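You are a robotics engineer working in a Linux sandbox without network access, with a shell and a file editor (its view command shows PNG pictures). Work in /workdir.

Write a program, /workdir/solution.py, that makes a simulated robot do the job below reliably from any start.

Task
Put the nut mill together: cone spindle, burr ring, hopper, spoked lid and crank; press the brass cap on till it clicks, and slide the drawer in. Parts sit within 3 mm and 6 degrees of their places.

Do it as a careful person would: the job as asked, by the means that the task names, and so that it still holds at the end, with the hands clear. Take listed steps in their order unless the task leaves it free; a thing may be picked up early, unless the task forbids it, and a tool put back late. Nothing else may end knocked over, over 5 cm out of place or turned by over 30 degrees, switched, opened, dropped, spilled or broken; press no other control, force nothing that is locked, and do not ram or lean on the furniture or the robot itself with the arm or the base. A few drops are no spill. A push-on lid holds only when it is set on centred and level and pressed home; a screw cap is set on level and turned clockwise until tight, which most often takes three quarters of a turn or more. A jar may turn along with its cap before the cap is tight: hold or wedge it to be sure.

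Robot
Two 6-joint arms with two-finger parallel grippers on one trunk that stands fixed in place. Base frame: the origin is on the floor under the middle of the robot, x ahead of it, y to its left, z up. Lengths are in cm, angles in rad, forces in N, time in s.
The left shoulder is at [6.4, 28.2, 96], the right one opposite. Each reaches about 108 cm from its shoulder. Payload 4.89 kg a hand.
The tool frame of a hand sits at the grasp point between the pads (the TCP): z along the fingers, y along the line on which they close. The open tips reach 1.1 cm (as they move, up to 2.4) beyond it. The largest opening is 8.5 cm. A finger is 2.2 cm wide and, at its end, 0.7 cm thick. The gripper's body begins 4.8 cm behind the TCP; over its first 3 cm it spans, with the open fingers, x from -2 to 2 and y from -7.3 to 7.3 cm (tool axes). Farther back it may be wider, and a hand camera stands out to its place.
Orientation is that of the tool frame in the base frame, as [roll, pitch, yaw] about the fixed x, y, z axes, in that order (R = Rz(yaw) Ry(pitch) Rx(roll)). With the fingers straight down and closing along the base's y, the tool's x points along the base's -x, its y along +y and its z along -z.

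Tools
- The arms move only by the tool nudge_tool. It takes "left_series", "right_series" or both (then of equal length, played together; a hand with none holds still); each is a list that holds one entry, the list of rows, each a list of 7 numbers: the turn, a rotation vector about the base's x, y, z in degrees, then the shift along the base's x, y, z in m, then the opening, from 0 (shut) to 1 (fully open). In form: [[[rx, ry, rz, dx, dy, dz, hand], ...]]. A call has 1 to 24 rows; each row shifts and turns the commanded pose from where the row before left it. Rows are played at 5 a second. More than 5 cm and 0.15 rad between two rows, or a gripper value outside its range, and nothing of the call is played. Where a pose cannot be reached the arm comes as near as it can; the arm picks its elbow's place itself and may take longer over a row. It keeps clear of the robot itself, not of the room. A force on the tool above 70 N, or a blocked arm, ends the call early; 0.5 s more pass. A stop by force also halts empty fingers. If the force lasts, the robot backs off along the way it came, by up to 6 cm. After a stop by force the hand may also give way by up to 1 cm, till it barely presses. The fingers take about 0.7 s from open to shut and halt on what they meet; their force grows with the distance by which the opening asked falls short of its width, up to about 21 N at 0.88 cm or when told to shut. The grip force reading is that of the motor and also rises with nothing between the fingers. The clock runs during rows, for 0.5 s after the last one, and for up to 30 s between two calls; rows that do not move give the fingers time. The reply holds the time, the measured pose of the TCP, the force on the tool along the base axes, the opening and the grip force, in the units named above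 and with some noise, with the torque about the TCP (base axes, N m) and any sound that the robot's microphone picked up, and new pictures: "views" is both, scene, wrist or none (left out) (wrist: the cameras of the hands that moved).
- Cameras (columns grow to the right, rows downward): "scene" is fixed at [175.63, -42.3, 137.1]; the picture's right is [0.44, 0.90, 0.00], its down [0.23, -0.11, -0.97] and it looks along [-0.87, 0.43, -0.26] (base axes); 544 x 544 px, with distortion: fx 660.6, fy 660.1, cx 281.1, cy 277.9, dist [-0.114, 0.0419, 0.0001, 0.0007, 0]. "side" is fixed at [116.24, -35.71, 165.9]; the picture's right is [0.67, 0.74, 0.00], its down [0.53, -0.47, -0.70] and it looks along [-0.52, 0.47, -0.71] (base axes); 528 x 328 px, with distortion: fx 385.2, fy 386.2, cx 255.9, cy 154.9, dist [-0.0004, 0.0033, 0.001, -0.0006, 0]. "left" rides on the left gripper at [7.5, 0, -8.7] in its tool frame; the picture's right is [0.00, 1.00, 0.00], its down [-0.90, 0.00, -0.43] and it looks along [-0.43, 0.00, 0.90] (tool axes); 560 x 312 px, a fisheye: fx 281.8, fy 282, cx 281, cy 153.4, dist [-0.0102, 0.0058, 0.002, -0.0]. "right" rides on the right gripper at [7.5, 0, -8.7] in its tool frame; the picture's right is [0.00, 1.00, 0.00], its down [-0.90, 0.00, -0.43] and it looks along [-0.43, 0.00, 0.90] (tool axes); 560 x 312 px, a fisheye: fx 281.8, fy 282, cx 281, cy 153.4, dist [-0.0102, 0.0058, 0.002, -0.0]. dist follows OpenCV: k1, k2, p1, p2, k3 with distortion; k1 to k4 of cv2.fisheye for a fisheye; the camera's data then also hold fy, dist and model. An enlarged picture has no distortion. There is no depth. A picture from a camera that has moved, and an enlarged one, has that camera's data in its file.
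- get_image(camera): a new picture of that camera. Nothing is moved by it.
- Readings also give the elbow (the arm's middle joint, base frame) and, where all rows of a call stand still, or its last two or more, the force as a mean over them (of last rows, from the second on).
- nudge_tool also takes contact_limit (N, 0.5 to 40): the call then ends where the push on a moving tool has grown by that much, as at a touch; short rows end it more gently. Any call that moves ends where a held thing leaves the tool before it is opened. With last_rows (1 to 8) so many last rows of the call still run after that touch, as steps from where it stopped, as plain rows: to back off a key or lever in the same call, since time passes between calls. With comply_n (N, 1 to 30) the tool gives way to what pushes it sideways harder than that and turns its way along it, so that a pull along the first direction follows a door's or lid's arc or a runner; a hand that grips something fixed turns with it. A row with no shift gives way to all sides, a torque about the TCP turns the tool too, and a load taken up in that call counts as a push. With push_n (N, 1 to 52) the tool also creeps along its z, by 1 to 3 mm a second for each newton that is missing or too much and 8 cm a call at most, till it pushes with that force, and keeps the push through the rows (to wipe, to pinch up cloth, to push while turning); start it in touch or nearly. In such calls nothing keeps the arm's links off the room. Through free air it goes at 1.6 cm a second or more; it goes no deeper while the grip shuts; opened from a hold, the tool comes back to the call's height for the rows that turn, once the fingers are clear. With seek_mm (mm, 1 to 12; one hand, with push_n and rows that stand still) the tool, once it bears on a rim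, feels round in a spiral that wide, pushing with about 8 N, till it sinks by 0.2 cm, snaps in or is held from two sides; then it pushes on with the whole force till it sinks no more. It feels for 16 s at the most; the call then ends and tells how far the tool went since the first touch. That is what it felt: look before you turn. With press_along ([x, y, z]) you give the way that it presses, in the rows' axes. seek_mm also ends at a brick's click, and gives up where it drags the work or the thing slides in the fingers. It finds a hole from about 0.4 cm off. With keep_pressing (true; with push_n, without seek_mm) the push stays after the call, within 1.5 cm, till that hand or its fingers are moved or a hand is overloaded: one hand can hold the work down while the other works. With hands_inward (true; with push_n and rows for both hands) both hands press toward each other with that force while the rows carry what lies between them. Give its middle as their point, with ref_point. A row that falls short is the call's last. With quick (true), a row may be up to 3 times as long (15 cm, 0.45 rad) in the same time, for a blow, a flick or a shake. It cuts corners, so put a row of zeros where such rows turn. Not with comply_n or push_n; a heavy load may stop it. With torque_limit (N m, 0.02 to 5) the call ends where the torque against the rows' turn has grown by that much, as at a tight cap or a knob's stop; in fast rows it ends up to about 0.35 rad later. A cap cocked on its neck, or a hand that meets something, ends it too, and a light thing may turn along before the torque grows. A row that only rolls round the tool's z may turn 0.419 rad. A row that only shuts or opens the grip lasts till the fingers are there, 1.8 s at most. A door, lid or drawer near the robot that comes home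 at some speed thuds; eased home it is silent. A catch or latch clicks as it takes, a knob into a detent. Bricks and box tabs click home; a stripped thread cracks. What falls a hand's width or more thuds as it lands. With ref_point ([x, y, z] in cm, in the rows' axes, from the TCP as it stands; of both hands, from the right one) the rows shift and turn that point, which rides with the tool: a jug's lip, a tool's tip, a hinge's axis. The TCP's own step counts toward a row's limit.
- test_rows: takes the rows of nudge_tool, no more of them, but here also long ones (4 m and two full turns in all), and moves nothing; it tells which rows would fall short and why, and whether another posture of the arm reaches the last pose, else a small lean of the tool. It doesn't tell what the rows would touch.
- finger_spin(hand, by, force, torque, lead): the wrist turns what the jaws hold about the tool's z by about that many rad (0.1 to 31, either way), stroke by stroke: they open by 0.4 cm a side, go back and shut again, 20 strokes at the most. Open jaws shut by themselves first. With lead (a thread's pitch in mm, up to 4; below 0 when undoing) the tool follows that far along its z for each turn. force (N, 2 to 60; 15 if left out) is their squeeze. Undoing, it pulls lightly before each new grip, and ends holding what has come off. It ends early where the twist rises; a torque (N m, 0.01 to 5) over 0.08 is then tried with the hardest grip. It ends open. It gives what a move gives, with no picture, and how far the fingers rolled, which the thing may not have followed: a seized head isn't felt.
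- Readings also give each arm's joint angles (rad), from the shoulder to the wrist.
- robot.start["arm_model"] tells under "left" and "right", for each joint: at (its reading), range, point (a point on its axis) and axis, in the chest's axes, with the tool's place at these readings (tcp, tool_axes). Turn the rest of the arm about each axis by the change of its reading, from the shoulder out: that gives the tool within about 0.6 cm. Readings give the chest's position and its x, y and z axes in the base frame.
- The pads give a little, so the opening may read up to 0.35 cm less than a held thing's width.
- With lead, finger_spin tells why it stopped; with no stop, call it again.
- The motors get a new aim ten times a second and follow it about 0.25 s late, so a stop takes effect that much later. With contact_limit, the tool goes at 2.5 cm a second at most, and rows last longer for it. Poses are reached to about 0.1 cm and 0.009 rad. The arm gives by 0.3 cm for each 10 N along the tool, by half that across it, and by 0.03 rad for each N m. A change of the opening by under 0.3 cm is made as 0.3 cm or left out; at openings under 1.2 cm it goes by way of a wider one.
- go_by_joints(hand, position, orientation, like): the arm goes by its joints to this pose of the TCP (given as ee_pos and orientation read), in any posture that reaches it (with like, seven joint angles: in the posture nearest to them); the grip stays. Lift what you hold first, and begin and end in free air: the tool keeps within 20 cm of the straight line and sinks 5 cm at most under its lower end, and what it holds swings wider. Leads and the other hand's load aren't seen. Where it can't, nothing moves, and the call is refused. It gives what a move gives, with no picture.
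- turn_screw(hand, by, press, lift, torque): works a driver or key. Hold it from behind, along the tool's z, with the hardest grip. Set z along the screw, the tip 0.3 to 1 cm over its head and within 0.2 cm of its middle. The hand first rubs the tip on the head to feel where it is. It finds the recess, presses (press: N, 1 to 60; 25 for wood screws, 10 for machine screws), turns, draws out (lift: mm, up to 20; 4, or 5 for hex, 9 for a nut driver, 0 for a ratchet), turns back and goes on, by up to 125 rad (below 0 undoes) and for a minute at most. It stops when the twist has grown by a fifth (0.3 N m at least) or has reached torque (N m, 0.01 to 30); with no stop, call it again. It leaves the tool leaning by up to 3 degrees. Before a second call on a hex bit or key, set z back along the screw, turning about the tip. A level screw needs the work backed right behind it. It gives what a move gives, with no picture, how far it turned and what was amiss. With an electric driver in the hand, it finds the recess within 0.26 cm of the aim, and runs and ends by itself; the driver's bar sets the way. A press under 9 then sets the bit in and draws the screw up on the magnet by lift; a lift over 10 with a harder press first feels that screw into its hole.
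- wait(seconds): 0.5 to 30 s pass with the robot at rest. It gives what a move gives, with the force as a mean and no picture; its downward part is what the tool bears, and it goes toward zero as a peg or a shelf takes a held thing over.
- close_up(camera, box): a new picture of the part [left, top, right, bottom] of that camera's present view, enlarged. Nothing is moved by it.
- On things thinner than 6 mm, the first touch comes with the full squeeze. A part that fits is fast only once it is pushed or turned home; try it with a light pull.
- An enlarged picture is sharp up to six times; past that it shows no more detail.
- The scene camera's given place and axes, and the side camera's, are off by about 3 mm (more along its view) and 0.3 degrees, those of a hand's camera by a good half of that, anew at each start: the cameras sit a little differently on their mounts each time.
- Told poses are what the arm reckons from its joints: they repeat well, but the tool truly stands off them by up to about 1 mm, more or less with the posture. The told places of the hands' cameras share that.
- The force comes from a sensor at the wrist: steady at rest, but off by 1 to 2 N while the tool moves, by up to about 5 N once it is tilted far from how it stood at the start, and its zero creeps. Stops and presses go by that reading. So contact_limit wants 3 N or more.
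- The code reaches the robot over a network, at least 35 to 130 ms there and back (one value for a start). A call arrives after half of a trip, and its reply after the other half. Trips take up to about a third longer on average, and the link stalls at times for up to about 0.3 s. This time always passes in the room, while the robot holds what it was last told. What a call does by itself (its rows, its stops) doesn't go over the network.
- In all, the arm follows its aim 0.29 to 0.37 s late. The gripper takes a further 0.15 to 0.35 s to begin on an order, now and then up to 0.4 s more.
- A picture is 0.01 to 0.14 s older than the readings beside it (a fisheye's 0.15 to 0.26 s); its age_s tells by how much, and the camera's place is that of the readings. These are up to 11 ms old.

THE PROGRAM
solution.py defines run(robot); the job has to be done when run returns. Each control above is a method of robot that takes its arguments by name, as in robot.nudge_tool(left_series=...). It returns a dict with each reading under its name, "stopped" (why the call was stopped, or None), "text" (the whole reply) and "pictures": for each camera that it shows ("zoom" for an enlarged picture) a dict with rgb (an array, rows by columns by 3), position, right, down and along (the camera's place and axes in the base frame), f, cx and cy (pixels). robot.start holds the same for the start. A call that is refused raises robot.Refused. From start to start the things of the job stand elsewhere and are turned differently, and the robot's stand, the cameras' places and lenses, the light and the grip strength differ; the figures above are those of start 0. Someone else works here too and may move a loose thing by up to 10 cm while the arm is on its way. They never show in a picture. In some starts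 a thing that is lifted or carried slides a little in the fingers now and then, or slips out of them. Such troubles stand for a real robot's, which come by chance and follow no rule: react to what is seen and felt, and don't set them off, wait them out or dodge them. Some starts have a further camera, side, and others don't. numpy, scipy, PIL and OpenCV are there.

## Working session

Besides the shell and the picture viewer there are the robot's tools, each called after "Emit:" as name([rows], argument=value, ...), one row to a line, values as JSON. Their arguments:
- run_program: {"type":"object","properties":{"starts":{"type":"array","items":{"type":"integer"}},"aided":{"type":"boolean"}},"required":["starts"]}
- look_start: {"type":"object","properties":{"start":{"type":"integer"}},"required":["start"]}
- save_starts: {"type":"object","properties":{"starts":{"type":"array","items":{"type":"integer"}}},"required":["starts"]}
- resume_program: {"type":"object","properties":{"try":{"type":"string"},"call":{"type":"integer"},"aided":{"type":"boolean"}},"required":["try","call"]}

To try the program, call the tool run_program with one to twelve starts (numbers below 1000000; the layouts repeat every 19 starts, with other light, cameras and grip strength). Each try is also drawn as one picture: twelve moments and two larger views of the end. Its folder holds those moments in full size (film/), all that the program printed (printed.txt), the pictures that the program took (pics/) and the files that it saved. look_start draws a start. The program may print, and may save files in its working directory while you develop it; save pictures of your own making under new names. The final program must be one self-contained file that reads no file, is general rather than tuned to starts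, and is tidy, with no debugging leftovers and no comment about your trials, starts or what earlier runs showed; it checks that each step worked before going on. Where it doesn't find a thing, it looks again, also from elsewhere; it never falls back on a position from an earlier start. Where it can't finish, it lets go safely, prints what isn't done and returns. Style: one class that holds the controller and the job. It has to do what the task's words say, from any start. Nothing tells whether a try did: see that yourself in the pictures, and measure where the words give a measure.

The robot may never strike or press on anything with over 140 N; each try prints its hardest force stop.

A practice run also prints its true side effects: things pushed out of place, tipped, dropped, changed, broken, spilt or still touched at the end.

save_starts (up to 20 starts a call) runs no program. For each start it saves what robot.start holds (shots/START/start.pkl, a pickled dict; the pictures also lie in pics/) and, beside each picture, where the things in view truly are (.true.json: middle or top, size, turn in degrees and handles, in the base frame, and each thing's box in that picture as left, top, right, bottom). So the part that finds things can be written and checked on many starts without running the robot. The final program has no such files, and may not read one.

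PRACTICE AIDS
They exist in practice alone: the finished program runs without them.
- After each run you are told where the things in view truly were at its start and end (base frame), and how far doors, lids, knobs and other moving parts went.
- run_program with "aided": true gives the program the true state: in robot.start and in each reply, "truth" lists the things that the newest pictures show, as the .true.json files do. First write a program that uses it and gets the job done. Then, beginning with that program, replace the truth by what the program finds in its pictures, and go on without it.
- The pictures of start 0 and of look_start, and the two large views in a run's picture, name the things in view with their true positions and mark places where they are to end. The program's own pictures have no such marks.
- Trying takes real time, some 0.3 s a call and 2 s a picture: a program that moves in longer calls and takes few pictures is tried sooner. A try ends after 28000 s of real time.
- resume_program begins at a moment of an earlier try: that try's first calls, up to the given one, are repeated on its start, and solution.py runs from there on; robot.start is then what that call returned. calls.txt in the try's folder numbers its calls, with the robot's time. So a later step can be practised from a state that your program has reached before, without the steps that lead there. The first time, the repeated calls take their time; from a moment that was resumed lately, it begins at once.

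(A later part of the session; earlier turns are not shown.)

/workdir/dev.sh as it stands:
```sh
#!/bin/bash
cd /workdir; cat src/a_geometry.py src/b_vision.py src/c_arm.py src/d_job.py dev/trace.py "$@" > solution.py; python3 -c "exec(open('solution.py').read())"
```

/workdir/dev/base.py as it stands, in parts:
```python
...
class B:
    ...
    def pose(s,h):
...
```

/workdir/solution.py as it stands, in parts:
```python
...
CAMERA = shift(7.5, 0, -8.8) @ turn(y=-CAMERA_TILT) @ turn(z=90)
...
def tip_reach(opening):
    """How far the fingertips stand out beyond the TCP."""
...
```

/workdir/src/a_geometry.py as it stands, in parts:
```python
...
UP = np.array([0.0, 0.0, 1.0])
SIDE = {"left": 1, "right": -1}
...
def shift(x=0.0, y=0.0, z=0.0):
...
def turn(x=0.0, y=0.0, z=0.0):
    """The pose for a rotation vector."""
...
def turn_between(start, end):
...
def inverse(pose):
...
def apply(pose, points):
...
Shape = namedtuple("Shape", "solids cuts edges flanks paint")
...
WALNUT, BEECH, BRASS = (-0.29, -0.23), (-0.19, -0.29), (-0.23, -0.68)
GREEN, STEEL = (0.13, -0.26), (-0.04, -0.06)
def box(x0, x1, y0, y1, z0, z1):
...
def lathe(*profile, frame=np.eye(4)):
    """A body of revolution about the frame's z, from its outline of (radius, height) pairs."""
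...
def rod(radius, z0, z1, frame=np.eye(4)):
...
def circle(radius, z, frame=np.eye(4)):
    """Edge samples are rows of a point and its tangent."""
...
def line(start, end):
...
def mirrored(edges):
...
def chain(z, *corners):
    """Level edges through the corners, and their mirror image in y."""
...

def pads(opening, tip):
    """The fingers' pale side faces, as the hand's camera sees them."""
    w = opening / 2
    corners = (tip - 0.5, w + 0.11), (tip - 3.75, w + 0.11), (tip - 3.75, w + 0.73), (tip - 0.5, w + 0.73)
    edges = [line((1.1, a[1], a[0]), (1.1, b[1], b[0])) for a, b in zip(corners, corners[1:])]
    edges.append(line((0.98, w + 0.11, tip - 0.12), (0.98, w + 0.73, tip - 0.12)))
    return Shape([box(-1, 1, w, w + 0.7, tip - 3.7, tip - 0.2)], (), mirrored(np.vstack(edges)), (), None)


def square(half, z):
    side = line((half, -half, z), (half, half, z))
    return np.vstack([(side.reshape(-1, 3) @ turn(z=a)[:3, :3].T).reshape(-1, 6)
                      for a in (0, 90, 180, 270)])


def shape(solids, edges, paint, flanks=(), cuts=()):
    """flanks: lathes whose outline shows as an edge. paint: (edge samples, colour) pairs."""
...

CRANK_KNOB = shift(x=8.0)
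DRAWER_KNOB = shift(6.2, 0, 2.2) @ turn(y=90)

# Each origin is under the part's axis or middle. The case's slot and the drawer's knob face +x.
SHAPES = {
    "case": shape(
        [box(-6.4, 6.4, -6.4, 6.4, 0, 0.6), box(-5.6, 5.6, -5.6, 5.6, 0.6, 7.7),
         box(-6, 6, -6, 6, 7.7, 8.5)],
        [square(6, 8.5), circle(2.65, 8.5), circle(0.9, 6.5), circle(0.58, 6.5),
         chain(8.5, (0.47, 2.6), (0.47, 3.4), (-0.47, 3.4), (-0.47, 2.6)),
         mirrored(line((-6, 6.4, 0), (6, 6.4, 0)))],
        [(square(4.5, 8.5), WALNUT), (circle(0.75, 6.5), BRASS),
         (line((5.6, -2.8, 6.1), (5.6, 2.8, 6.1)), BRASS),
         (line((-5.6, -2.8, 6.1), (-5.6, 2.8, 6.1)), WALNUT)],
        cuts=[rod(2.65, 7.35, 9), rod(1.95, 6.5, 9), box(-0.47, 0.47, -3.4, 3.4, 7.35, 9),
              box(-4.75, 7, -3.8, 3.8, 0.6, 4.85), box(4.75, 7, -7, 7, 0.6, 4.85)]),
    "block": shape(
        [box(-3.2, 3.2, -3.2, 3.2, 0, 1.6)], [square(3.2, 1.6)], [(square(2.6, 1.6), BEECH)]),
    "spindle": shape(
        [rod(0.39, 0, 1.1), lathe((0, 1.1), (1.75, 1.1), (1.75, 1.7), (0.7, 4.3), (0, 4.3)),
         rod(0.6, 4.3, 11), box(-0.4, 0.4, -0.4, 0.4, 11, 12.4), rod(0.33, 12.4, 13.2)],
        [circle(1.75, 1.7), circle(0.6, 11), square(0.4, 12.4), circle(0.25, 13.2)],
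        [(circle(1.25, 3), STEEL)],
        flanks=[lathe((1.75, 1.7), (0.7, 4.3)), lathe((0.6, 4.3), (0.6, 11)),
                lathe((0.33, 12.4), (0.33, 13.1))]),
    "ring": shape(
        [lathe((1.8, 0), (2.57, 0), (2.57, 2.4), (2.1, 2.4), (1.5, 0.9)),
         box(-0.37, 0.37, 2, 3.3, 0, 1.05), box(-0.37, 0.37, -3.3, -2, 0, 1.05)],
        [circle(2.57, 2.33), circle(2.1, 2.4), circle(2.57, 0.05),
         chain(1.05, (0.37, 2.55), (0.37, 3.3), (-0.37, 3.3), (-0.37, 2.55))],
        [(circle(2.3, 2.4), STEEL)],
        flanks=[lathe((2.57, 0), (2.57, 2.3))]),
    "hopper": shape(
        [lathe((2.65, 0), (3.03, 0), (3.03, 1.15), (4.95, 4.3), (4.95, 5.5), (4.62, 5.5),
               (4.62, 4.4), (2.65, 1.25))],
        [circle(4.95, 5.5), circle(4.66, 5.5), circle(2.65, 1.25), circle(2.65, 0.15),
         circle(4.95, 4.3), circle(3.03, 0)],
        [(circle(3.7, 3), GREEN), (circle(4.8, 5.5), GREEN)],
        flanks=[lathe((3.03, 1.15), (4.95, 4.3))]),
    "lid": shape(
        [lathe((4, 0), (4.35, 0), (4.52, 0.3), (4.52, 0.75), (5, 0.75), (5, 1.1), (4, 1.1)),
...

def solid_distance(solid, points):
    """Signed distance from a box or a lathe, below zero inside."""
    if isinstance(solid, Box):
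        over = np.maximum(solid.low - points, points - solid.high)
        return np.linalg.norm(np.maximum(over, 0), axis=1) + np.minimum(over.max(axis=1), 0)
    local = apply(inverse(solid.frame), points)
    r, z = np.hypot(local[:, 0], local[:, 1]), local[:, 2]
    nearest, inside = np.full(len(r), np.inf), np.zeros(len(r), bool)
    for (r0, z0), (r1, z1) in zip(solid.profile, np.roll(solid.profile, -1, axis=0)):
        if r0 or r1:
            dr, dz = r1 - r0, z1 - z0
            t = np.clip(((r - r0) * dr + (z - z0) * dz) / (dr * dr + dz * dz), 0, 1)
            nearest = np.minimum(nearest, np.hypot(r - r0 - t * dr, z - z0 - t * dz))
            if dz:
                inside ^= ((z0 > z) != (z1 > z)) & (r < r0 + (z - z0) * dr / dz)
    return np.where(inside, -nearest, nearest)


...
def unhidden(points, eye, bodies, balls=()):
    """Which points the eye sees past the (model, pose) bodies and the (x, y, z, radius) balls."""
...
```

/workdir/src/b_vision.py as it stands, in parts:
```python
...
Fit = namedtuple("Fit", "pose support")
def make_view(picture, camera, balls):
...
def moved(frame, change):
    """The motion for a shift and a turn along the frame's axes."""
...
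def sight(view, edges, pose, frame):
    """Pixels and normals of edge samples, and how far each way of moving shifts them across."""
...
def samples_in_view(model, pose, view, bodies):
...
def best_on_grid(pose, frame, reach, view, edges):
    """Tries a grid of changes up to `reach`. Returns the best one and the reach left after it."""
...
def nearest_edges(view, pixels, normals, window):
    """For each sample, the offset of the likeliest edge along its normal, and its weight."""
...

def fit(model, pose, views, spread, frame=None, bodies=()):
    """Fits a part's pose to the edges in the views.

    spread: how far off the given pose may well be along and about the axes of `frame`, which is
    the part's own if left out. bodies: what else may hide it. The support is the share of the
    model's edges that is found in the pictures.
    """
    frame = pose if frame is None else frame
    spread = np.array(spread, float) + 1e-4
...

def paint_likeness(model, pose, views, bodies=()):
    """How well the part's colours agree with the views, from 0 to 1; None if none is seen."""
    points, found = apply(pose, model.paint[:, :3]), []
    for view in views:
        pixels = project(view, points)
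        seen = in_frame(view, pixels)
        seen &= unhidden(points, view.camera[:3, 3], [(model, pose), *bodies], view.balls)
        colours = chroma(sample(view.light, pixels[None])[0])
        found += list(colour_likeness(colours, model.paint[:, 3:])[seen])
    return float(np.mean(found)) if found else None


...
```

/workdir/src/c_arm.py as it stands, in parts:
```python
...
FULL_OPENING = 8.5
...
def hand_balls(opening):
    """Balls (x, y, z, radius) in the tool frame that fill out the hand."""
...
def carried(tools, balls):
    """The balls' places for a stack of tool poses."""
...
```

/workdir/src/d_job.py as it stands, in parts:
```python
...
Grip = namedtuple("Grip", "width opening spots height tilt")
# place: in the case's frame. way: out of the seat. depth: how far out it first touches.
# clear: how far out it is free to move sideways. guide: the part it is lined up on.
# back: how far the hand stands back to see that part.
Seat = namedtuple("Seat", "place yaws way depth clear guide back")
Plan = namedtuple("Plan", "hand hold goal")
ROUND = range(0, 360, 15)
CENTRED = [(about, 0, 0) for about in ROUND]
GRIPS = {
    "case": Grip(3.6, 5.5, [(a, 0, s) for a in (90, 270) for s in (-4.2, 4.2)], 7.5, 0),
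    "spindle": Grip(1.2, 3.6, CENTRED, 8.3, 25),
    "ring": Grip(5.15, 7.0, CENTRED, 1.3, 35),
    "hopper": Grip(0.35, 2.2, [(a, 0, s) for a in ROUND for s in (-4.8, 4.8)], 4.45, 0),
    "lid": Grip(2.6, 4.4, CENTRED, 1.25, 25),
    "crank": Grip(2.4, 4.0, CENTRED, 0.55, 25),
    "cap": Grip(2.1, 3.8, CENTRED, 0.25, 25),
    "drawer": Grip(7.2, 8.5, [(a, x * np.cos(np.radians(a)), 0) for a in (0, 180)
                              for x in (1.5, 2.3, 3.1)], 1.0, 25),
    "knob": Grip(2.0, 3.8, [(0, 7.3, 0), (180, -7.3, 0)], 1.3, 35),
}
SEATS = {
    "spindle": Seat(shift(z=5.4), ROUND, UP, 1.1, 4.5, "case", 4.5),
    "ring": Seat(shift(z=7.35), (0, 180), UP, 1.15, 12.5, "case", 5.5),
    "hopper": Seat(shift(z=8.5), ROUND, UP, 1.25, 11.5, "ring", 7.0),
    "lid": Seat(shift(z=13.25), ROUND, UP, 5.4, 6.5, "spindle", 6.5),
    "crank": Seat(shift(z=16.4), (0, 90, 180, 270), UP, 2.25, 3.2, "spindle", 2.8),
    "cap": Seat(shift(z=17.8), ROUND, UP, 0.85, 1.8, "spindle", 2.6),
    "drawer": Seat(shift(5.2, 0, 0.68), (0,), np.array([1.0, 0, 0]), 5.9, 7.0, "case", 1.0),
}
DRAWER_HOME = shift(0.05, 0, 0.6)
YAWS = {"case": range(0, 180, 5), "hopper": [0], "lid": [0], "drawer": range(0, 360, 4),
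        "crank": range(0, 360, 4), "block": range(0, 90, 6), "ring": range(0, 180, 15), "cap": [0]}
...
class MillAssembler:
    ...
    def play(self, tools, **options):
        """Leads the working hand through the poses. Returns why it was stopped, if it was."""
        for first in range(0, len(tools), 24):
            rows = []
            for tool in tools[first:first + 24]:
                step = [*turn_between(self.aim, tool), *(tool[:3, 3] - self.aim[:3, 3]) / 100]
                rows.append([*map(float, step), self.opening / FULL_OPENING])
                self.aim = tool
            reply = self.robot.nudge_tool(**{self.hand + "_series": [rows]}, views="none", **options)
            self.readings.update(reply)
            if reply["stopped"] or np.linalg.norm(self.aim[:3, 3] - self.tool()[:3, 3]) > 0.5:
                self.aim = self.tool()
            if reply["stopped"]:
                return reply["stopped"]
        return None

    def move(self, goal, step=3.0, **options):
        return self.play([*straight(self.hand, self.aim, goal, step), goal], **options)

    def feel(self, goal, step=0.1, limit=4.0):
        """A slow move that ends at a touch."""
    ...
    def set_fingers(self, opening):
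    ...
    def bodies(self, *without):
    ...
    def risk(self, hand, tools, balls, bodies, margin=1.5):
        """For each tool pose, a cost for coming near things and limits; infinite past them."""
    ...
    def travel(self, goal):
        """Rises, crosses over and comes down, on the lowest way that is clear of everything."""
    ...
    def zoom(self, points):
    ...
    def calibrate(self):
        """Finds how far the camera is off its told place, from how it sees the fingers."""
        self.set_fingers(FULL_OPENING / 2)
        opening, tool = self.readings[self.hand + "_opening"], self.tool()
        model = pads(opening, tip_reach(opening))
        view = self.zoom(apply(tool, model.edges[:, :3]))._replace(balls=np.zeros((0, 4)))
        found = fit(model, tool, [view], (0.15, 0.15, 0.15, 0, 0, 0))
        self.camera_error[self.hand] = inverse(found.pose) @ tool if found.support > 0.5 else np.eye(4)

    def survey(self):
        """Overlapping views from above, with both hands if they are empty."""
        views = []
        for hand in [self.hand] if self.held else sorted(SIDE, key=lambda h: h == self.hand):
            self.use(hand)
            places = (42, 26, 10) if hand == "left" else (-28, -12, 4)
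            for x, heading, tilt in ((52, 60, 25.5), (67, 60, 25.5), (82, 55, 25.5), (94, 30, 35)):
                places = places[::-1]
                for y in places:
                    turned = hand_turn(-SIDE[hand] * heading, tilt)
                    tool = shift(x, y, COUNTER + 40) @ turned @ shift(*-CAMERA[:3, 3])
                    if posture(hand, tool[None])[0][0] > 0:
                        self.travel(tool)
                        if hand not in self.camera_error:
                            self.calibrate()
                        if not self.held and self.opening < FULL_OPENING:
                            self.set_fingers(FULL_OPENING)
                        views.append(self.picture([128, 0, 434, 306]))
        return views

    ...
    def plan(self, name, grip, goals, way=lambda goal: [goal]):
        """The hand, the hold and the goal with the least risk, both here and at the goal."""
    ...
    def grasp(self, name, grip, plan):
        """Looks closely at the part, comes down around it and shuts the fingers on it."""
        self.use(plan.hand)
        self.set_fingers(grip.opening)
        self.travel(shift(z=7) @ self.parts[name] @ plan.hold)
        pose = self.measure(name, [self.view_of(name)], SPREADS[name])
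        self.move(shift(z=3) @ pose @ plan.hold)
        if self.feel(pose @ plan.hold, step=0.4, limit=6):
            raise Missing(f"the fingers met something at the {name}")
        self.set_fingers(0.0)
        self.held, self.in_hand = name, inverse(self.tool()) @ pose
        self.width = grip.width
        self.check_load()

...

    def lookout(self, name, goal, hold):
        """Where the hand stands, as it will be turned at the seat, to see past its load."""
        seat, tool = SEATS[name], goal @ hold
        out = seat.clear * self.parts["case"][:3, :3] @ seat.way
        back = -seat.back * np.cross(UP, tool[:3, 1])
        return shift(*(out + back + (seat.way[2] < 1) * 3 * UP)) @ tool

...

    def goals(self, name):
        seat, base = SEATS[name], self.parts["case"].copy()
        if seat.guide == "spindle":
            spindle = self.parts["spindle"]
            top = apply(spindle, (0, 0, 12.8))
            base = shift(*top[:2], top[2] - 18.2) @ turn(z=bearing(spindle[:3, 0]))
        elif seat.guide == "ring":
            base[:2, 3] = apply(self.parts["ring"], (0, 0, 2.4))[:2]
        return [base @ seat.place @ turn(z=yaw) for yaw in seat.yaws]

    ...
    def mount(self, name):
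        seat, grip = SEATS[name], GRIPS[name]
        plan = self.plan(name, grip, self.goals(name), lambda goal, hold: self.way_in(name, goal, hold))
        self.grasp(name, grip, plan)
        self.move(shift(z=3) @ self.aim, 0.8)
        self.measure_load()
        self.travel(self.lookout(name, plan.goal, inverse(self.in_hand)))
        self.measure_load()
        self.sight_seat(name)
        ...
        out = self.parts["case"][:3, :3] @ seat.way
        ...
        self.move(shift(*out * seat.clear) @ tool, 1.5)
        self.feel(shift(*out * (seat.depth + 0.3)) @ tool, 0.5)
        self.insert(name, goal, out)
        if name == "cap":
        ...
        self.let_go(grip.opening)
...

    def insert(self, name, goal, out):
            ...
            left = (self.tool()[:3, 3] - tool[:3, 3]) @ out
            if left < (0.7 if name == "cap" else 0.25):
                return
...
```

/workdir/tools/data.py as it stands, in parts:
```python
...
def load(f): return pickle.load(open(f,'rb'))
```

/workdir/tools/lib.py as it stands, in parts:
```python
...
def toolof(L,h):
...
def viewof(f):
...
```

View /tmp/a.png

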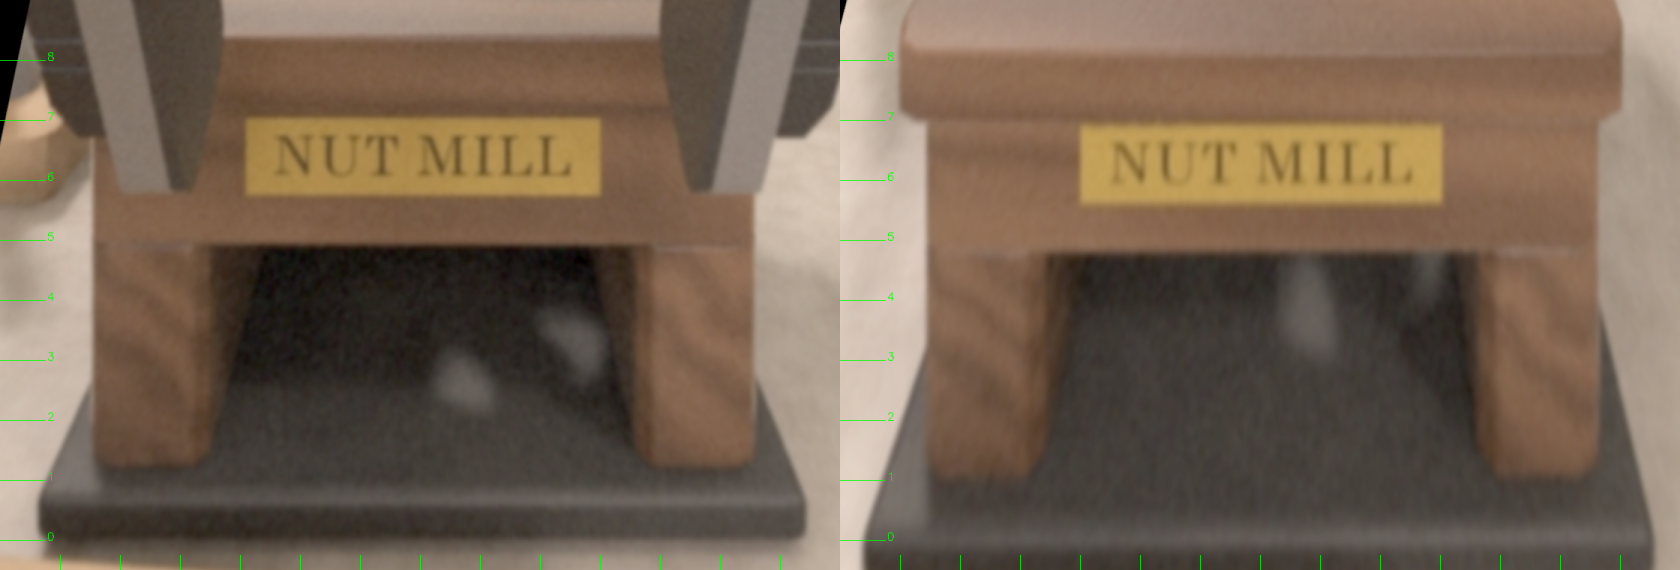

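```bash
cd /workdir
python3 - <<'EOF'
p='src/a_geometry.py'; s=open(p).read()
a=s.index("def pads("); b=s.index("def square(")
s=s[:a]+'''def pads(opening, tip):
    """The fingers' pale side faces, as the hand's camera sees them."""
    inner, outer, back = opening / 2 + 0.11, opening / 2 + 0.74, tip - 3.65
    edges = [line((1.1, y, tip - 0.4), (1.1, y, back)) for y in (inner, outer)]
    edges += [line((x, inner, z), (x, outer, z)) for x, z in ((1.1, back), (0.98, tip))]
    return Shape([box(-1, 1, inner, outer, back, tip - 0.2)], (), mirrored(np.vstack(edges)), (), ())


'''+s[b:]
a=s.index("CRANK_KNOB = "); b=s.index("def solid_distance(")
s=s[:a]+'''CRANK_KNOB = shift(x=8.0)
DRAWER_KNOB = shift(6.17, 0, 2.2) @ turn(y=90)

# Each origin is under the part's axis or middle. The case's slot and the drawer's knob face +x.
SHAPES = {
    "case": shape(
        [box(-6.4, 6.4, -6.4, 6.4, 0, 0.7), box(-5.55, 5.55, -5.55, 5.55, 0.7, 7.4),
         box(-6.08, 6.08, -6.08, 6.08, 7.4, 8.5)],
        [square(6.08, 8.5), circle(2.67, 8.5), circle(2, 7.3), circle(0.91, 6.45),
         circle(0.55, 6.45), square(6.44, 0.68), line((5.55, -3.6, 4.82), (5.55, 3.6, 4.82)),
         chain(8.5, (0.48, 2.6), (0.48, 3.41), (-0.48, 3.41), (-0.48, 2.6))],
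        [(square(4.5, 8.5), WALNUT), (line((5.55, -2.8, 5.8), (5.55, 2.8, 5.8)), BRASS),
         (line((-5.55, -2.8, 5.8), (-5.55, 2.8, 5.8)), WALNUT)],
        cuts=[rod(2.67, 7.3, 9), rod(2, 6.45, 9), box(-0.48, 0.48, -3.41, 3.41, 7.3, 9),
              box(-4.6, 7, -3.75, 3.75, 0.7, 4.82)]),
    "block": shape(
        [box(-3.18, 3.18, -3.18, 3.18, 0, 1.8)], [square(3.18, 1.8)], [(square(2.6, 1.8), BEECH)]),
    "spindle": shape(
        [rod(0.39, 0, 1.3), lathe((0, 1.3), (1.75, 1.3), (1.75, 1.42), (0.7, 4.6), (0, 4.6)),
         rod(0.6, 4.6, 10.95), box(-0.39, 0.39, -0.39, 0.39, 10.95, 12.4),
         lathe((0, 12.4), (0.35, 12.4), (0.35, 13.13), (0.25, 13.25), (0, 13.25))],
        [circle(1.75, 1.42), circle(0.7, 4.6), circle(0.6, 10.95), square(0.39, 12.4),
         circle(0.35, 13.13), circle(0.25, 13.25)],
        [(circle(1.25, 3), STEEL)],
        flanks=[lathe((1.75, 1.42), (0.7, 4.6)), lathe((0.6, 4.6), (0.6, 10.95)),
                lathe((0.35, 12.4), (0.35, 13.13))]),
    "ring": shape(
        [lathe((1.8, 0), (2.58, 0), (2.58, 2.28), (2.46, 2.4), (2.1, 2.4), (1.5, 0.9)),
         box(-0.37, 0.37, 2, 3.29, 0, 1.06), box(-0.37, 0.37, -3.29, -2, 0, 1.06)],
        [circle(2.585, 2.28), circle(2.1, 2.4), circle(2.58, 0),
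         chain(1.06, (0.375, 2.55), (0.375, 3.29), (-0.375, 3.29), (-0.375, 2.55))],
        [(circle(2.3, 2.4), STEEL)],
        flanks=[lathe((2.58, 0), (2.58, 2.28))]),
    "hopper": shape(
        [lathe((2.66, 0), (3.03, 0), (3.03, 1.15), (4.95, 4.28), (4.95, 5.5), (4.68, 5.5),
               (4.6, 5.4), (4.6, 4.3), (2.66, 1.2))],
        [circle(4.955, 5.5), circle(4.68, 5.5), circle(2.66, 1.2), circle(2.66, 0.13),
         circle(4.95, 4.28), circle(4.6, 4.3), circle(3.03, 0)],
        [(circle(3.7, 3), GREEN), (circle(4.8, 5.5), GREEN)],
        flanks=[lathe((3.03, 1.15), (4.95, 4.28))]),
    "lid": shape(
        [lathe((4, 0), (4.35, 0), (4.52, 0.3), (4.52, 0.75), (5, 0.75), (5, 1.1), (4, 1.1)),
         lathe((0.65, 0), (1.3, 0), (1.3, 2.6), (0.84, 2.6), (0.65, 2.42))],
        [circle(5, 1.1), circle(5, 0.75), circle(4, 1.1), circle(4, 0), circle(1.3, 2.6),
         circle(0.84, 2.6), circle(0.65, 2.42)],
        [(circle(4.5, 1.1), STEEL)],
        flanks=[lathe((1.3, 1.1), (1.3, 2.6))]),
    "crank": shape(
        [rod(1.21, 0, 1.48), box(0, 8.7, -0.7, 0.7, 0, 0.5),
         lathe((0, 0.5), (0.7, 0.5), (1.25, 2), (1.25, 3), (0.7, 4), (0, 4), frame=CRANK_KNOB)],
        [circle(1.21, 1.48), circle(1.21, 0.15), square(0.44, 1.48), chain(0.5, (1, 0.7), (7, 0.7)),
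         circle(1.25, 2.5, CRANK_KNOB)],
        [(circle(0.6, 4, CRANK_KNOB), WALNUT), (line((1.5, 0, 0.5), (6, 0, 0.5)), STEEL)],
        flanks=[lathe((1.21, 0), (1.21, 1.48))],
        cuts=[box(-0.44, 0.44, -0.44, 0.44, -1, 2)]),
    "cap": shape(
        [lathe((0.36, 0), (1.05, 0), (1.05, 1.42), (0.6, 1.82), (0, 1.82), (0, 1), (0.36, 1))],
        [circle(1.05, 1.42), circle(0.6, 1.82), circle(1.05, 0.03)],
        [(circle(0.85, 1.6), BRASS)],
        flanks=[lathe((1.05, 0), (1.05, 1.42))]),
    "drawer": shape(
        [box(-4.62, 5.22, -3.6, 3.6, 0, 3.5), box(5.22, 6.17, -4.6, 4.6, 0, 4.4),
         rod(0.4, 0, 0.8, DRAWER_KNOB), rod(0.9, 0.8, 2.2, DRAWER_KNOB)],
        [chain(3.5, (-4.62, 0), (-4.62, 3.6), (5.22, 3.6)),
         chain(3.5, (-4.15, 0), (-4.15, 3.12), (4.69, 3.12), (4.69, 0)),
         chain(4.4, (5.22, 0), (5.22, 4.6), (6.17, 4.6), (6.17, 0)),
         chain(0.05, (-4.62, 0), (-4.62, 3.6), (5.22, 3.6)), chain(0.1, (6.17, 0), (6.17, 4.6))],
        [(chain(3.5, (-4.4, 0), (-4.4, 3.4), (4.9, 3.4)), BEECH),
         (line((5.7, -4, 4.4), (5.7, 4, 4.4)), WALNUT), (line((7.1, 0, 3.1), (8, 0, 3.1)), BRASS)],
        flanks=[lathe((0.9, 0.9), (0.9, 1.9), frame=DRAWER_KNOB)],
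        cuts=[box(-4.15, 4.69, -3.12, 3.12, 0.47, 5)]),
}


'''+s[b:]
open(p,'w').write(s)

p='src/b_vision.py'; s=open(p).read()
a=s.index("def fit(model"); b=s.index("def paint_likeness(")
s=s[:a]+'''def refine(model, pose, views, spread, frame, bodies, change):
    """Draws the model onto the nearest edges, beginning with that change of its pose."""
    for slack in (3, 3, 2, 2, 1.4, 1.4, 1, 1, 1):
        now, about = moved(frame, change) @ pose, shift(*(frame[:3, :3] @ change[:3])) @ frame
        if slack in (3, 1.4):
            seen = [(view, samples_in_view(model, now, view, bodies)) for view in views]
            seen = [(view, edges) for view, edges in seen if len(edges) >= 12]
        if not seen:
            return Fit(pose, 0.0)
        normal, wish, found = np.diag(spread ** -2), -change / spread ** 2, []
        for view, edges in seen:
            pixels, normals, slopes = sight(view, edges, now, about)
            per_cm = np.median(np.linalg.norm(slopes[:, :3], axis=1))
            window = max(1.3, 0.025 * per_cm)
            offsets, weights = nearest_edges(view, pixels, normals, slack * window)
            found.append(weights)
            weighted = slopes.T * weights * min(1, 60 / len(edges)) / window ** 2
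            normal, wish = normal + weighted @ slopes, wish + weighted @ offsets
        change = change + np.linalg.solve(normal, wish)
    return Fit(moved(frame, change) @ pose, float(np.minimum(np.concatenate(found) / 0.6, 1).mean()))


def fit(model, pose, views, spread, frame=None, bodies=()):
    """Fits a part's pose to the edges in the views.

    spread: how far off the given pose may well be along and about the axes of `frame`, which is
    the part's own if left out. bodies: what else may hide it. The support is the share of the
    model's edges that is found in the pictures. A pose far off has to have clearly more of it.
    """
    frame = pose if frame is None else frame
    spread = np.array(spread, float) + 1e-4
    change, reach = np.zeros(6), 2.5 * spread
    near = refine(model, pose, views, spread, frame, bodies, change)
    for _ in range(2):
        now = moved(frame, change) @ pose
        edges = samples_in_view(model, now, views[0], bodies)
        if len(edges) < 12:
            return near
        step, reach = best_on_grid(now, shift(*(frame[:3, :3] @ change[:3])) @ frame, reach,
                                   views[0], edges[::1 + len(edges) // 150])
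        change += step
    far = refine(model, pose, views, spread, frame, bodies, change)
    return far if far.support > near.support + 0.03 else near


'''+s[b:]
open(p,'w').write(s)
EOF
cat > /tmp/t7.py <<'EOF'
exec(open('/workdir/tools/lib.py').read())
def go(pic,cam,tool,o,tag):
    v=make_view(pic,cam,np.zeros((0,4))); r=fit(pads(o,tip_reach(o)),tool,[v],(.15,.15,.15,0,0,0)); e=(inverse(r.pose)@tool)[:3,3]
    print(tag,o,round(r.support,2),e,'cam frame',e@CAMERA[:3,:3]); return e
for run in ('runs/011_start32','runs/011_start51'):
    for f in sorted(glob.glob(run+'/m*.pkl')):
        D=load(f)
        if D['name']=='pads': go(dict(rgb=cv2.imdecode(D['jpg'],1),f=D['focal'],cx=D['centre'][0],cy=D['centre'][1]),D['camera'],D['tool'],D['opening'],run[-7:]+D['hand'])
for st in (8,3,10,6):
    for h in SIDE:
        for op in (0,5,10):
            f=f'runs/007_start{st}/f_{h}_{op}.pkl'; pic,L=load(f); go(pic,viewof(f).camera,toolof(L,h),L[h+'_opening'],f'{st}{h}')
EOF
python3 /tmp/t7.py
```

```text
start32left 1.95 0.89 [-0.04 -0.05  0.24] cam frame [-0.05 -0.06  0.23]
start32left 4.25 0.82 [0.04 0.02 0.12] cam frame [ 0.02 -0.08  0.09]
start32left 6.55 0.87 [-0.01  0.03  0.16] cam frame [ 0.03 -0.06  0.14]
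start32right 1.99 0.85 [ 0.04  0.04 -0.2 ] cam frame [ 0.04  0.05 -0.2 ]
start32right 4.29 0.85 [-0.    0.05 -0.19] cam frame [ 0.05  0.08 -0.17]
start32right 6.47 0.83 [-0.04  0.05 -0.16] cam frame [ 0.05  0.1  -0.12]
start51left 2.0 0.86 [-0.07  0.02  0.04] cam frame [0.02 0.05 0.07]
start51left 4.28 0.9 [-0.14  0.01  0.11] cam frame [0.01 0.08 0.16]
start51left 6.49 0.83 [-0.06  0.09 -0.01] cam frame [0.09 0.06 0.02]
start51right 2.0 0.91 [0.09 0.37 0.17] cam frame [ 0.37 -0.15  0.12]
start51right 4.32 0.85 [0.07 0.37 0.16] cam frame [ 0.37 -0.14  0.12]
start51right 6.51 0.81 [0.04 0.36 0.17] cam frame [ 0.36 -0.11  0.14]
8left 0.0 0.72 [-0.23 -0.18 -0.14] cam frame [-0.18  0.27 -0.03]
8left 4.3 0.81 [-0.24  0.06 -0.19] cam frame [ 0.06  0.29 -0.07]
8left 8.47 0.97 [-0.17 -0.01 -0.31] cam frame [-0.01  0.29 -0.21]
8right 0.0 0.68 [ 0.11  0.03 -0.2 ] cam frame [ 0.03 -0.02 -0.23]
8right 4.23 0.83 [ 0.11  0.27 -0.24] cam frame [ 0.27  0.01 -0.26]
8right 8.5 0.72 [ 0.12  0.19 -0.31] cam frame [ 0.19  0.03 -0.33]
3left 0.0 0.71 [-0.07 -0.03  0.23] cam frame [-0.03 -0.04  0.23]
3left 4.24 0.82 [-0.11  0.1   0.24] cam frame [ 0.1  -0.    0.26]
3left 8.51 0.86 [-0.1   0.11  0.15] cam frame [0.11 0.03 0.18]
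3right 0.0 0.68 [ 0.03  0.   -0.05] cam frame [ 0.   -0.   -0.05]
3right 4.29 0.7 [ 0.1   0.12 -0.19] cam frame [ 0.12 -0.01 -0.22]
3right 8.51 0.83 [ 0.06  0.12 -0.2 ] cam frame [ 0.12  0.03 -0.21]
10left 0.0 0.74 [ 0.15 -0.23  0.03] cam frame [-0.23 -0.15 -0.03]
10left 4.23 0.84 [ 0.24  0.04 -0.16] cam frame [ 0.04 -0.15 -0.25]
10left 8.48 0.83 [ 0.31 -0.01 -0.28] cam frame [-0.01 -0.16 -0.38]
10right 0.0 0.69 [ 0.09  0.17 -0.04] cam frame [ 0.17 -0.07 -0.08]
10right 4.32 0.81 [ 0.07 -0.07 -0.07] cam frame [-0.07 -0.03 -0.09]
10right 8.52 0.77 [ 0.02  0.07 -0.07] cam frame [ 0.07  0.01 -0.07]
6left 0.0 0.7 [ 0.03 -0.09  0.18] cam frame [-0.09 -0.11  0.15]
6left 4.23 0.86 [-0.01  0.02  0.18] cam frame [ 0.02 -0.07  0.17]
6left 8.49 0.86 [0.02 0.04 0.1 ] cam frame [ 0.04 -0.06  0.08]
6right 0.0 0.73 [ 0.32  0.07 -0.1 ] cam frame [ 0.07 -0.25 -0.23]
6right 4.32 0.8 [ 0.32 -0.16 -0.16] cam frame [-0.16 -0.22 -0.28]
6right 8.52 0.74 [ 0.33 -0.1  -0.23] cam frame [-0.1  -0.2  -0.35]
```

```bash
cd /workdir && python3 - <<'EOF'
p='src/d_job.py'; s=open(p).read()
def rep(a,b,new):
    global s
    i=s.index(a); j=s.index(b,i); s=s[:i]+new+s[j:]
rep("# place: in the case's frame.","Plan = ",'''# place: in the case's frame. way: out of the seat. depth: how far out it first touches.
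# clear: how far out it is free to move sideways. guide: the part it is lined up on.
Seat = namedtuple("Seat", "place yaws way depth clear guide")
''')
rep('GRIPS = {','YAWS =','''GRIPS = {
    "case": Grip(3.6, 5.5, [(a, 0, s) for a in (90, 270) for s in (-4.25, 4.25)], 7.5, 0),
    "spindle": Grip(1.2, 3.6, CENTRED, 8.3, 25),
    "ring": Grip(5.15, 7.0, [(a, 0, 0) for a in ROUND if 40 < a % 180 < 140], 1.35, 35),
    "hopper": Grip(0.35, 2.2, [(a, 0, s) for a in ROUND for s in (-4.78, 4.78)], 4.45, 0),
    "lid": Grip(2.6, 4.4, CENTRED, 1.3, 25),
    "crank": Grip(2.4, 4.0, [(a, 0, 0) for a in ROUND if 40 < a < 320], 0.6, 25),
    "cap": Grip(2.1, 3.8, CENTRED, 0.25, 25),
    "drawer": Grip(7.2, 8.5, [(a, s * x, 0) for a, s in ((0, 1), (180, -1))
                              for x in (2.0, 2.8, 3.6)], 1.0, 25),
    "knob": Grip(1.8, 3.6, [(0, 7.7, 0), (180, -7.7, 0)], 1.1, 35),
}
SEATS = {
    "spindle": Seat(shift(z=5.13), ROUND, UP, 1.35, 4.6, "case"),
    "ring": Seat(shift(z=7.3), (0, 180), UP, 1.2, 12.2, "case"),
    "hopper": Seat(shift(z=8.5), ROUND, UP, 1.2, 11.0, "ring"),
    "lid": Seat(shift(z=13.25), ROUND, UP, 5.15, 6.3, "spindle"),
    "crank": Seat(shift(z=16.1), (0, 90, 180, 270), UP, 2.3, 3.4, "spindle"),
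    "cap": Seat(shift(z=17.58), ROUND, UP, 0.8, 2.0, "spindle"),
    "drawer": Seat(shift(5.2, 0, 1.14), (0,), np.array([1.0, 0, 0]), 5.9, 6.4, "case"),
}
DRAWER_HOME = shift(0.33, 0, 1.0)
''')
rep('            if reply["stopped"] or np.linalg','    def move(','''            self.keep_track(tools[first:first + 24], reply["stopped"])
            if reply["stopped"]:
                return reply["stopped"]
        return None

    def keep_track(self, tools, stopped):
        """Draws the aim toward the measured pose. The arm comes to rest a little off each time,
        so one reading is only half believed."""
        now = self.tool()
        if stopped:
            self.aim = min(tools, key=lambda tool: np.linalg.norm(tool[:3, 3] - now[:3, 3]))
        off = now[:3, 3] - self.aim[:3, 3]
        share = 0.5 if np.linalg.norm(off) < 0.4 else 1.0
        place = self.aim[:3, 3] + share * off
        self.aim = turn(*share * turn_between(self.aim, now)) @ self.aim
        self.aim[:3, 3] = place

''')
rep('        self.set_fingers(FULL_OPENING / 2)','    def survey(','''        errors = []
        for opening in (2.0, 3.0, 4.2):
            self.set_fingers(opening)
            opening, tool = self.readings[self.hand + "_opening"], self.tool()
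            model = pads(opening, tip_reach(opening))
            view = self.zoom(apply(tool, model.edges[:, :3]))._replace(balls=np.zeros((0, 4)))
            found = fit(model, tool, [view], (0.18, 0.18, 0.18, 0, 0, 0))
            errors.append((inverse(found.pose) @ tool)[:3, 3] * (found.support > 0.5))
        self.camera_error[self.hand] = shift(*np.median(errors, axis=0))

''')
rep('    def lookout(','    def goals(','''    def lookout(self, name, tool, back):
        """The tool's pose at the seat, drawn out and back to see past its load."""
        seat = SEATS[name]
        out = seat.clear * self.parts["case"][:3, :3] @ seat.way + 3 * (1 - seat.way[2]) * UP
        return shift(*(out - back * np.cross(UP, tool[:3, 1]) * seat.way[2])) @ tool

    def best_lookout(self, name, tool):
        guide = SEATS[name].guide
        marks = apply(self.parts[guide], SHAPES[guide].edges[:, :3])
        marks = marks[marks[:, 2] > marks[:, 2].max() - 2.5]
        options = []
        for back in range(2, 11):
            stand = self.lookout(name, tool, back)
            load = SHAPES[name], stand @ self.in_hand
            balls = carried(stand[None], hand_balls(self.width))[0][:-7]
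            eye = (stand @ CAMERA)[:3, 3]
            seen = [unhidden(marks + 0.5 * way, eye, [load], balls) for way in np.eye(3) - 0.5]
            cost = self.risk(self.hand, stand[None], hand_balls(self.width), self.bodies(name))[0]
            options.append((cost + 0.1 * back - 3 * np.mean(seen), back, stand))
        return min(options)[2]

    def way_in(self, name, goal, hold):
        seat = SEATS[name]
        out = self.parts["case"][:3, :3] @ seat.way
        tools = [shift(*out * d) @ goal @ hold for d in np.linspace(0, seat.clear, 4)]
        return tools + [self.lookout(name, goal @ hold, 6)]

''')
s=s.replace("top[2] - 18.2)","top[2] - 17.93)")
s=s.replace("self.travel(self.lookout(name, plan.goal, inverse(self.in_hand)))","self.travel(self.best_lookout(name, plan.goal @ inverse(self.in_hand)))")
s=s.replace('''        self.feel(shift(*out * (seat.depth + 0.3)) @ tool, 0.5)
''','''        self.feel(shift(*out * (seat.depth + 0.7)) @ tool, 0.5)
        self.feel(shift(*out * (seat.depth + 0.4)) @ tool, 0.5)
''')
s=s.replace("else 0.25):","else 0.35):")
s=s.replace('''        self.move(shift(z=3) @ pose @ plan.hold)
''','''        self.move(shift(z=4) @ pose @ plan.hold)
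        self.move(shift(z=2.5) @ pose @ plan.hold)
''')
open(p,'w').write(s)
EOF
./dev.sh
```

```text
(no output)
```

Emit:
run_program(starts=[32], aided=true)

```text
start 32: the program ran to its end; ended at 242 s after 107 calls; force stops 0; side effects: none; picture: runs/012_start32/film.png
truly, at the start (base frame, cm): nut mill case middle [63.9, 4.7, 94.2], turned -93.0 degrees; cone spindle middle [72.0, 17.2, 97.1], turned -95.0 degrees; burr ring middle [49.4, -7.3, 91.2], turned 117.0 degrees; hopper middle [61.3, -11.8, 92.7], turned -99.0 degrees; spoked lid middle [64.8, -26.0, 91.3], turned -157.0 degrees; crank middle [56.4, 26.7, 92.0], turned -106.0 degrees; mill drawer middle [50.2, 10.2, 92.2], turned 172.0 degrees; brass cap middle [54.6, 35.9, 90.9], turned -73.0 degrees; spindle block middle [72.0, 17.2, 90.9], turned -95.0 degrees; teaspoon middle [78.5, -22.0, 90.7], turned -82.0 degrees; dried date middle [80.2, -5.6, 91.5], turned -95.0 degrees; drinking glass middle [84.5, 6.0, 95.5], turned -90.0 degrees
truly, at the end (base frame, cm): nut mill case middle [63.9, 4.7, 94.2], turned -93.0 degrees; cone spindle middle [63.9, 4.7, 101.7], turned -108.0 degrees; burr ring middle [63.9, 4.6, 98.5], turned -93.0 degrees; hopper middle [61.3, -11.8, 92.7], turned -99.0 degrees; spoked lid middle [64.8, -26.0, 91.3], turned -157.0 degrees; crank middle [56.4, 26.7, 92.0], turned -106.0 degrees; mill drawer middle [50.2, 10.2, 92.2], turned 172.0 degrees; brass cap middle [54.6, 35.9, 90.9], turned -73.0 degrees; spindle block middle [72.0, 17.3, 90.9], turned -95.0 degrees; drinking glass middle [84.5, 6.0, 95.5], turned -90.0 degrees; dried date middle [80.2, -5.6, 91.5], turned -95.0 degrees; dried date middle [82.3, -5.7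, 91.4], turned -88.0 degrees; date dish middle [82.5, -5.5, 91.4], turned -90.0 degrees; dried date middle [84.8, -5.4, 91.5], turned -82.0 degrees; teaspoon middle [78.5, -22.0, 90.7], turned -82.0 degrees; cream bowl middle [102.0, -0.5, 93.2], turned -90.0 degrees
truly, parts that move: hanging ring turns from -80 (shut) to 80 (open) degrees: -0 at the start, -0 to -0 on the way, -0 at the end; kitchen scale tare button slides from 0 (shut) to 2 (open) mm: -0 at the start, -0 to -0 on the way, -0 at the end
0.01 -0.01 -0.05] F [0.6, -1.0, 0.7] T [0.09, 0.13, 0.12] op 3.63
   fit009 spindle sup 0.99 [71.97 17.58 93.47] yaw 85.8 lean 0.1 d [-0.    0.1  -0.04] r [-0.36 -0.1  -0.13]
   fit010 spindle sup 0.99 [59.74  5.14 99.66] yaw 72.1 lean 0.1 d [-0.02  0.07  0.03] r [ 0.13  0.02 -0.14]
   fit011 case sup 0.97 [63.84  4.93 89.96] yaw 177.0 lean 0.0 d [0.09 0.02 0.05] r [ 0.   -0.   -0.04]
   t181 [4.0] stop=None p [ 63.33   4.78 108.1 ] off [-0.05  0.05  0.01] F [0.0, -1.7, 0.2] T [0.22, 0.11, 0.16] op 1.21
   t182 [4.0] stop=None p [ 63.35   4.78 107.72] off [-0.03  0.05 -0.07] F [0.8, -1.7, -0.5] T [0.21, 0.15, 0.14] op 1.21
   t188 [4.0] stop=in row 20 (right hand): touch p [ 63.41   4.72 106.05] off [ 0.03 -0.01  0.26] F [0.7, -1.8, 1.2] T [0.21, 0.1, 0.15] op 1.21
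PLAN ring t192 right head -18->132 tilt 35 cpu 1.7
   fit012 ring sup 0.99 [49.31 -7.06 89.95] yaw 27.3 lean 0.0 d [ 0.07  0.12 -0.05] r [ 0.   -0.    0.12]
   t204 [6] stop=None p [48.77 -6.87 93.6 ] off [ 0.04  0.01 -0.02] F [1.2, -3.1, 1.6] T [0.37, 0.29, 0.3] op 6.98
   fit013 ring sup 0.96 [49.45 -6.87 92.91] yaw 27.8 lean 0.3 d [ 0.17  0.22 -0.01] r [ 0.33 -0.17  0.64]
   fit014 ring sup 0.95 [ 68.77  -0.03 109.45] yaw 177.0 lean 1.0 d [ 0.23  0.31 -0.01] r [ 0.26 -0.88 -0.16]
   fit015 case sup 0.95 [63.98  4.69 89.96] yaw 177.1 lean 0.0 d [ 0.15 -0.24  0.  ] r [ 0.   -0.    0.06]
   t231 [4.0] stop=None p [ 64.38   4.02 102.81] off [-0.03 -0.03 -0.02] F [-1.4, 2.3, -1.4] T [-0.27, -0.16, -0.01] op 4.99
   t232 [4.0] stop=None p [ 64.42   4.01 102.49] off [ 0.01 -0.04 -0.04] F [-1.5, 1.7, -1.3] T [-0.21, -0.15, -0.05] op 4.99
   t237 [4.0] stop=in row 19 (right hand): touch p [ 64.41   4.05 100.9 ] off [-0.    0.    0.22] F [-0.9, 1.8, 0.0] T [-0.17, -0.1, -0.02] op 4.99
Traceback (most recent call last):
  File "solution.py", line 1202, in run
    try: Traced(robot).assemble()
         ~~~~~~~~~~~~~~~~~~~~~~^^
  File "solution.py", line 1144, in assemble
    self.mount(name)
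    ~~~~~~~~~~^^^^^^
  File "solution.py", line 1097, in mount
    plan = self.plan(name, grip, self.goals(name), lambda goal, hold: self.way_in(name, goal, hold))
  File "solution.py", line 1194, in plan
    t=time.process_time(); p=super().plan(name,*a,**k); T=s.parts[name]@p.hold; G=p.goal@p.hold
                             ~~~~~~~~~~~~^^^^^^^^^^^^^
  File "solution.py", line 1009, in plan
    raise Setback(f"no hand can take the {name} to its place")
<run_path>.Setback: no hand can take the hopper to its place
```

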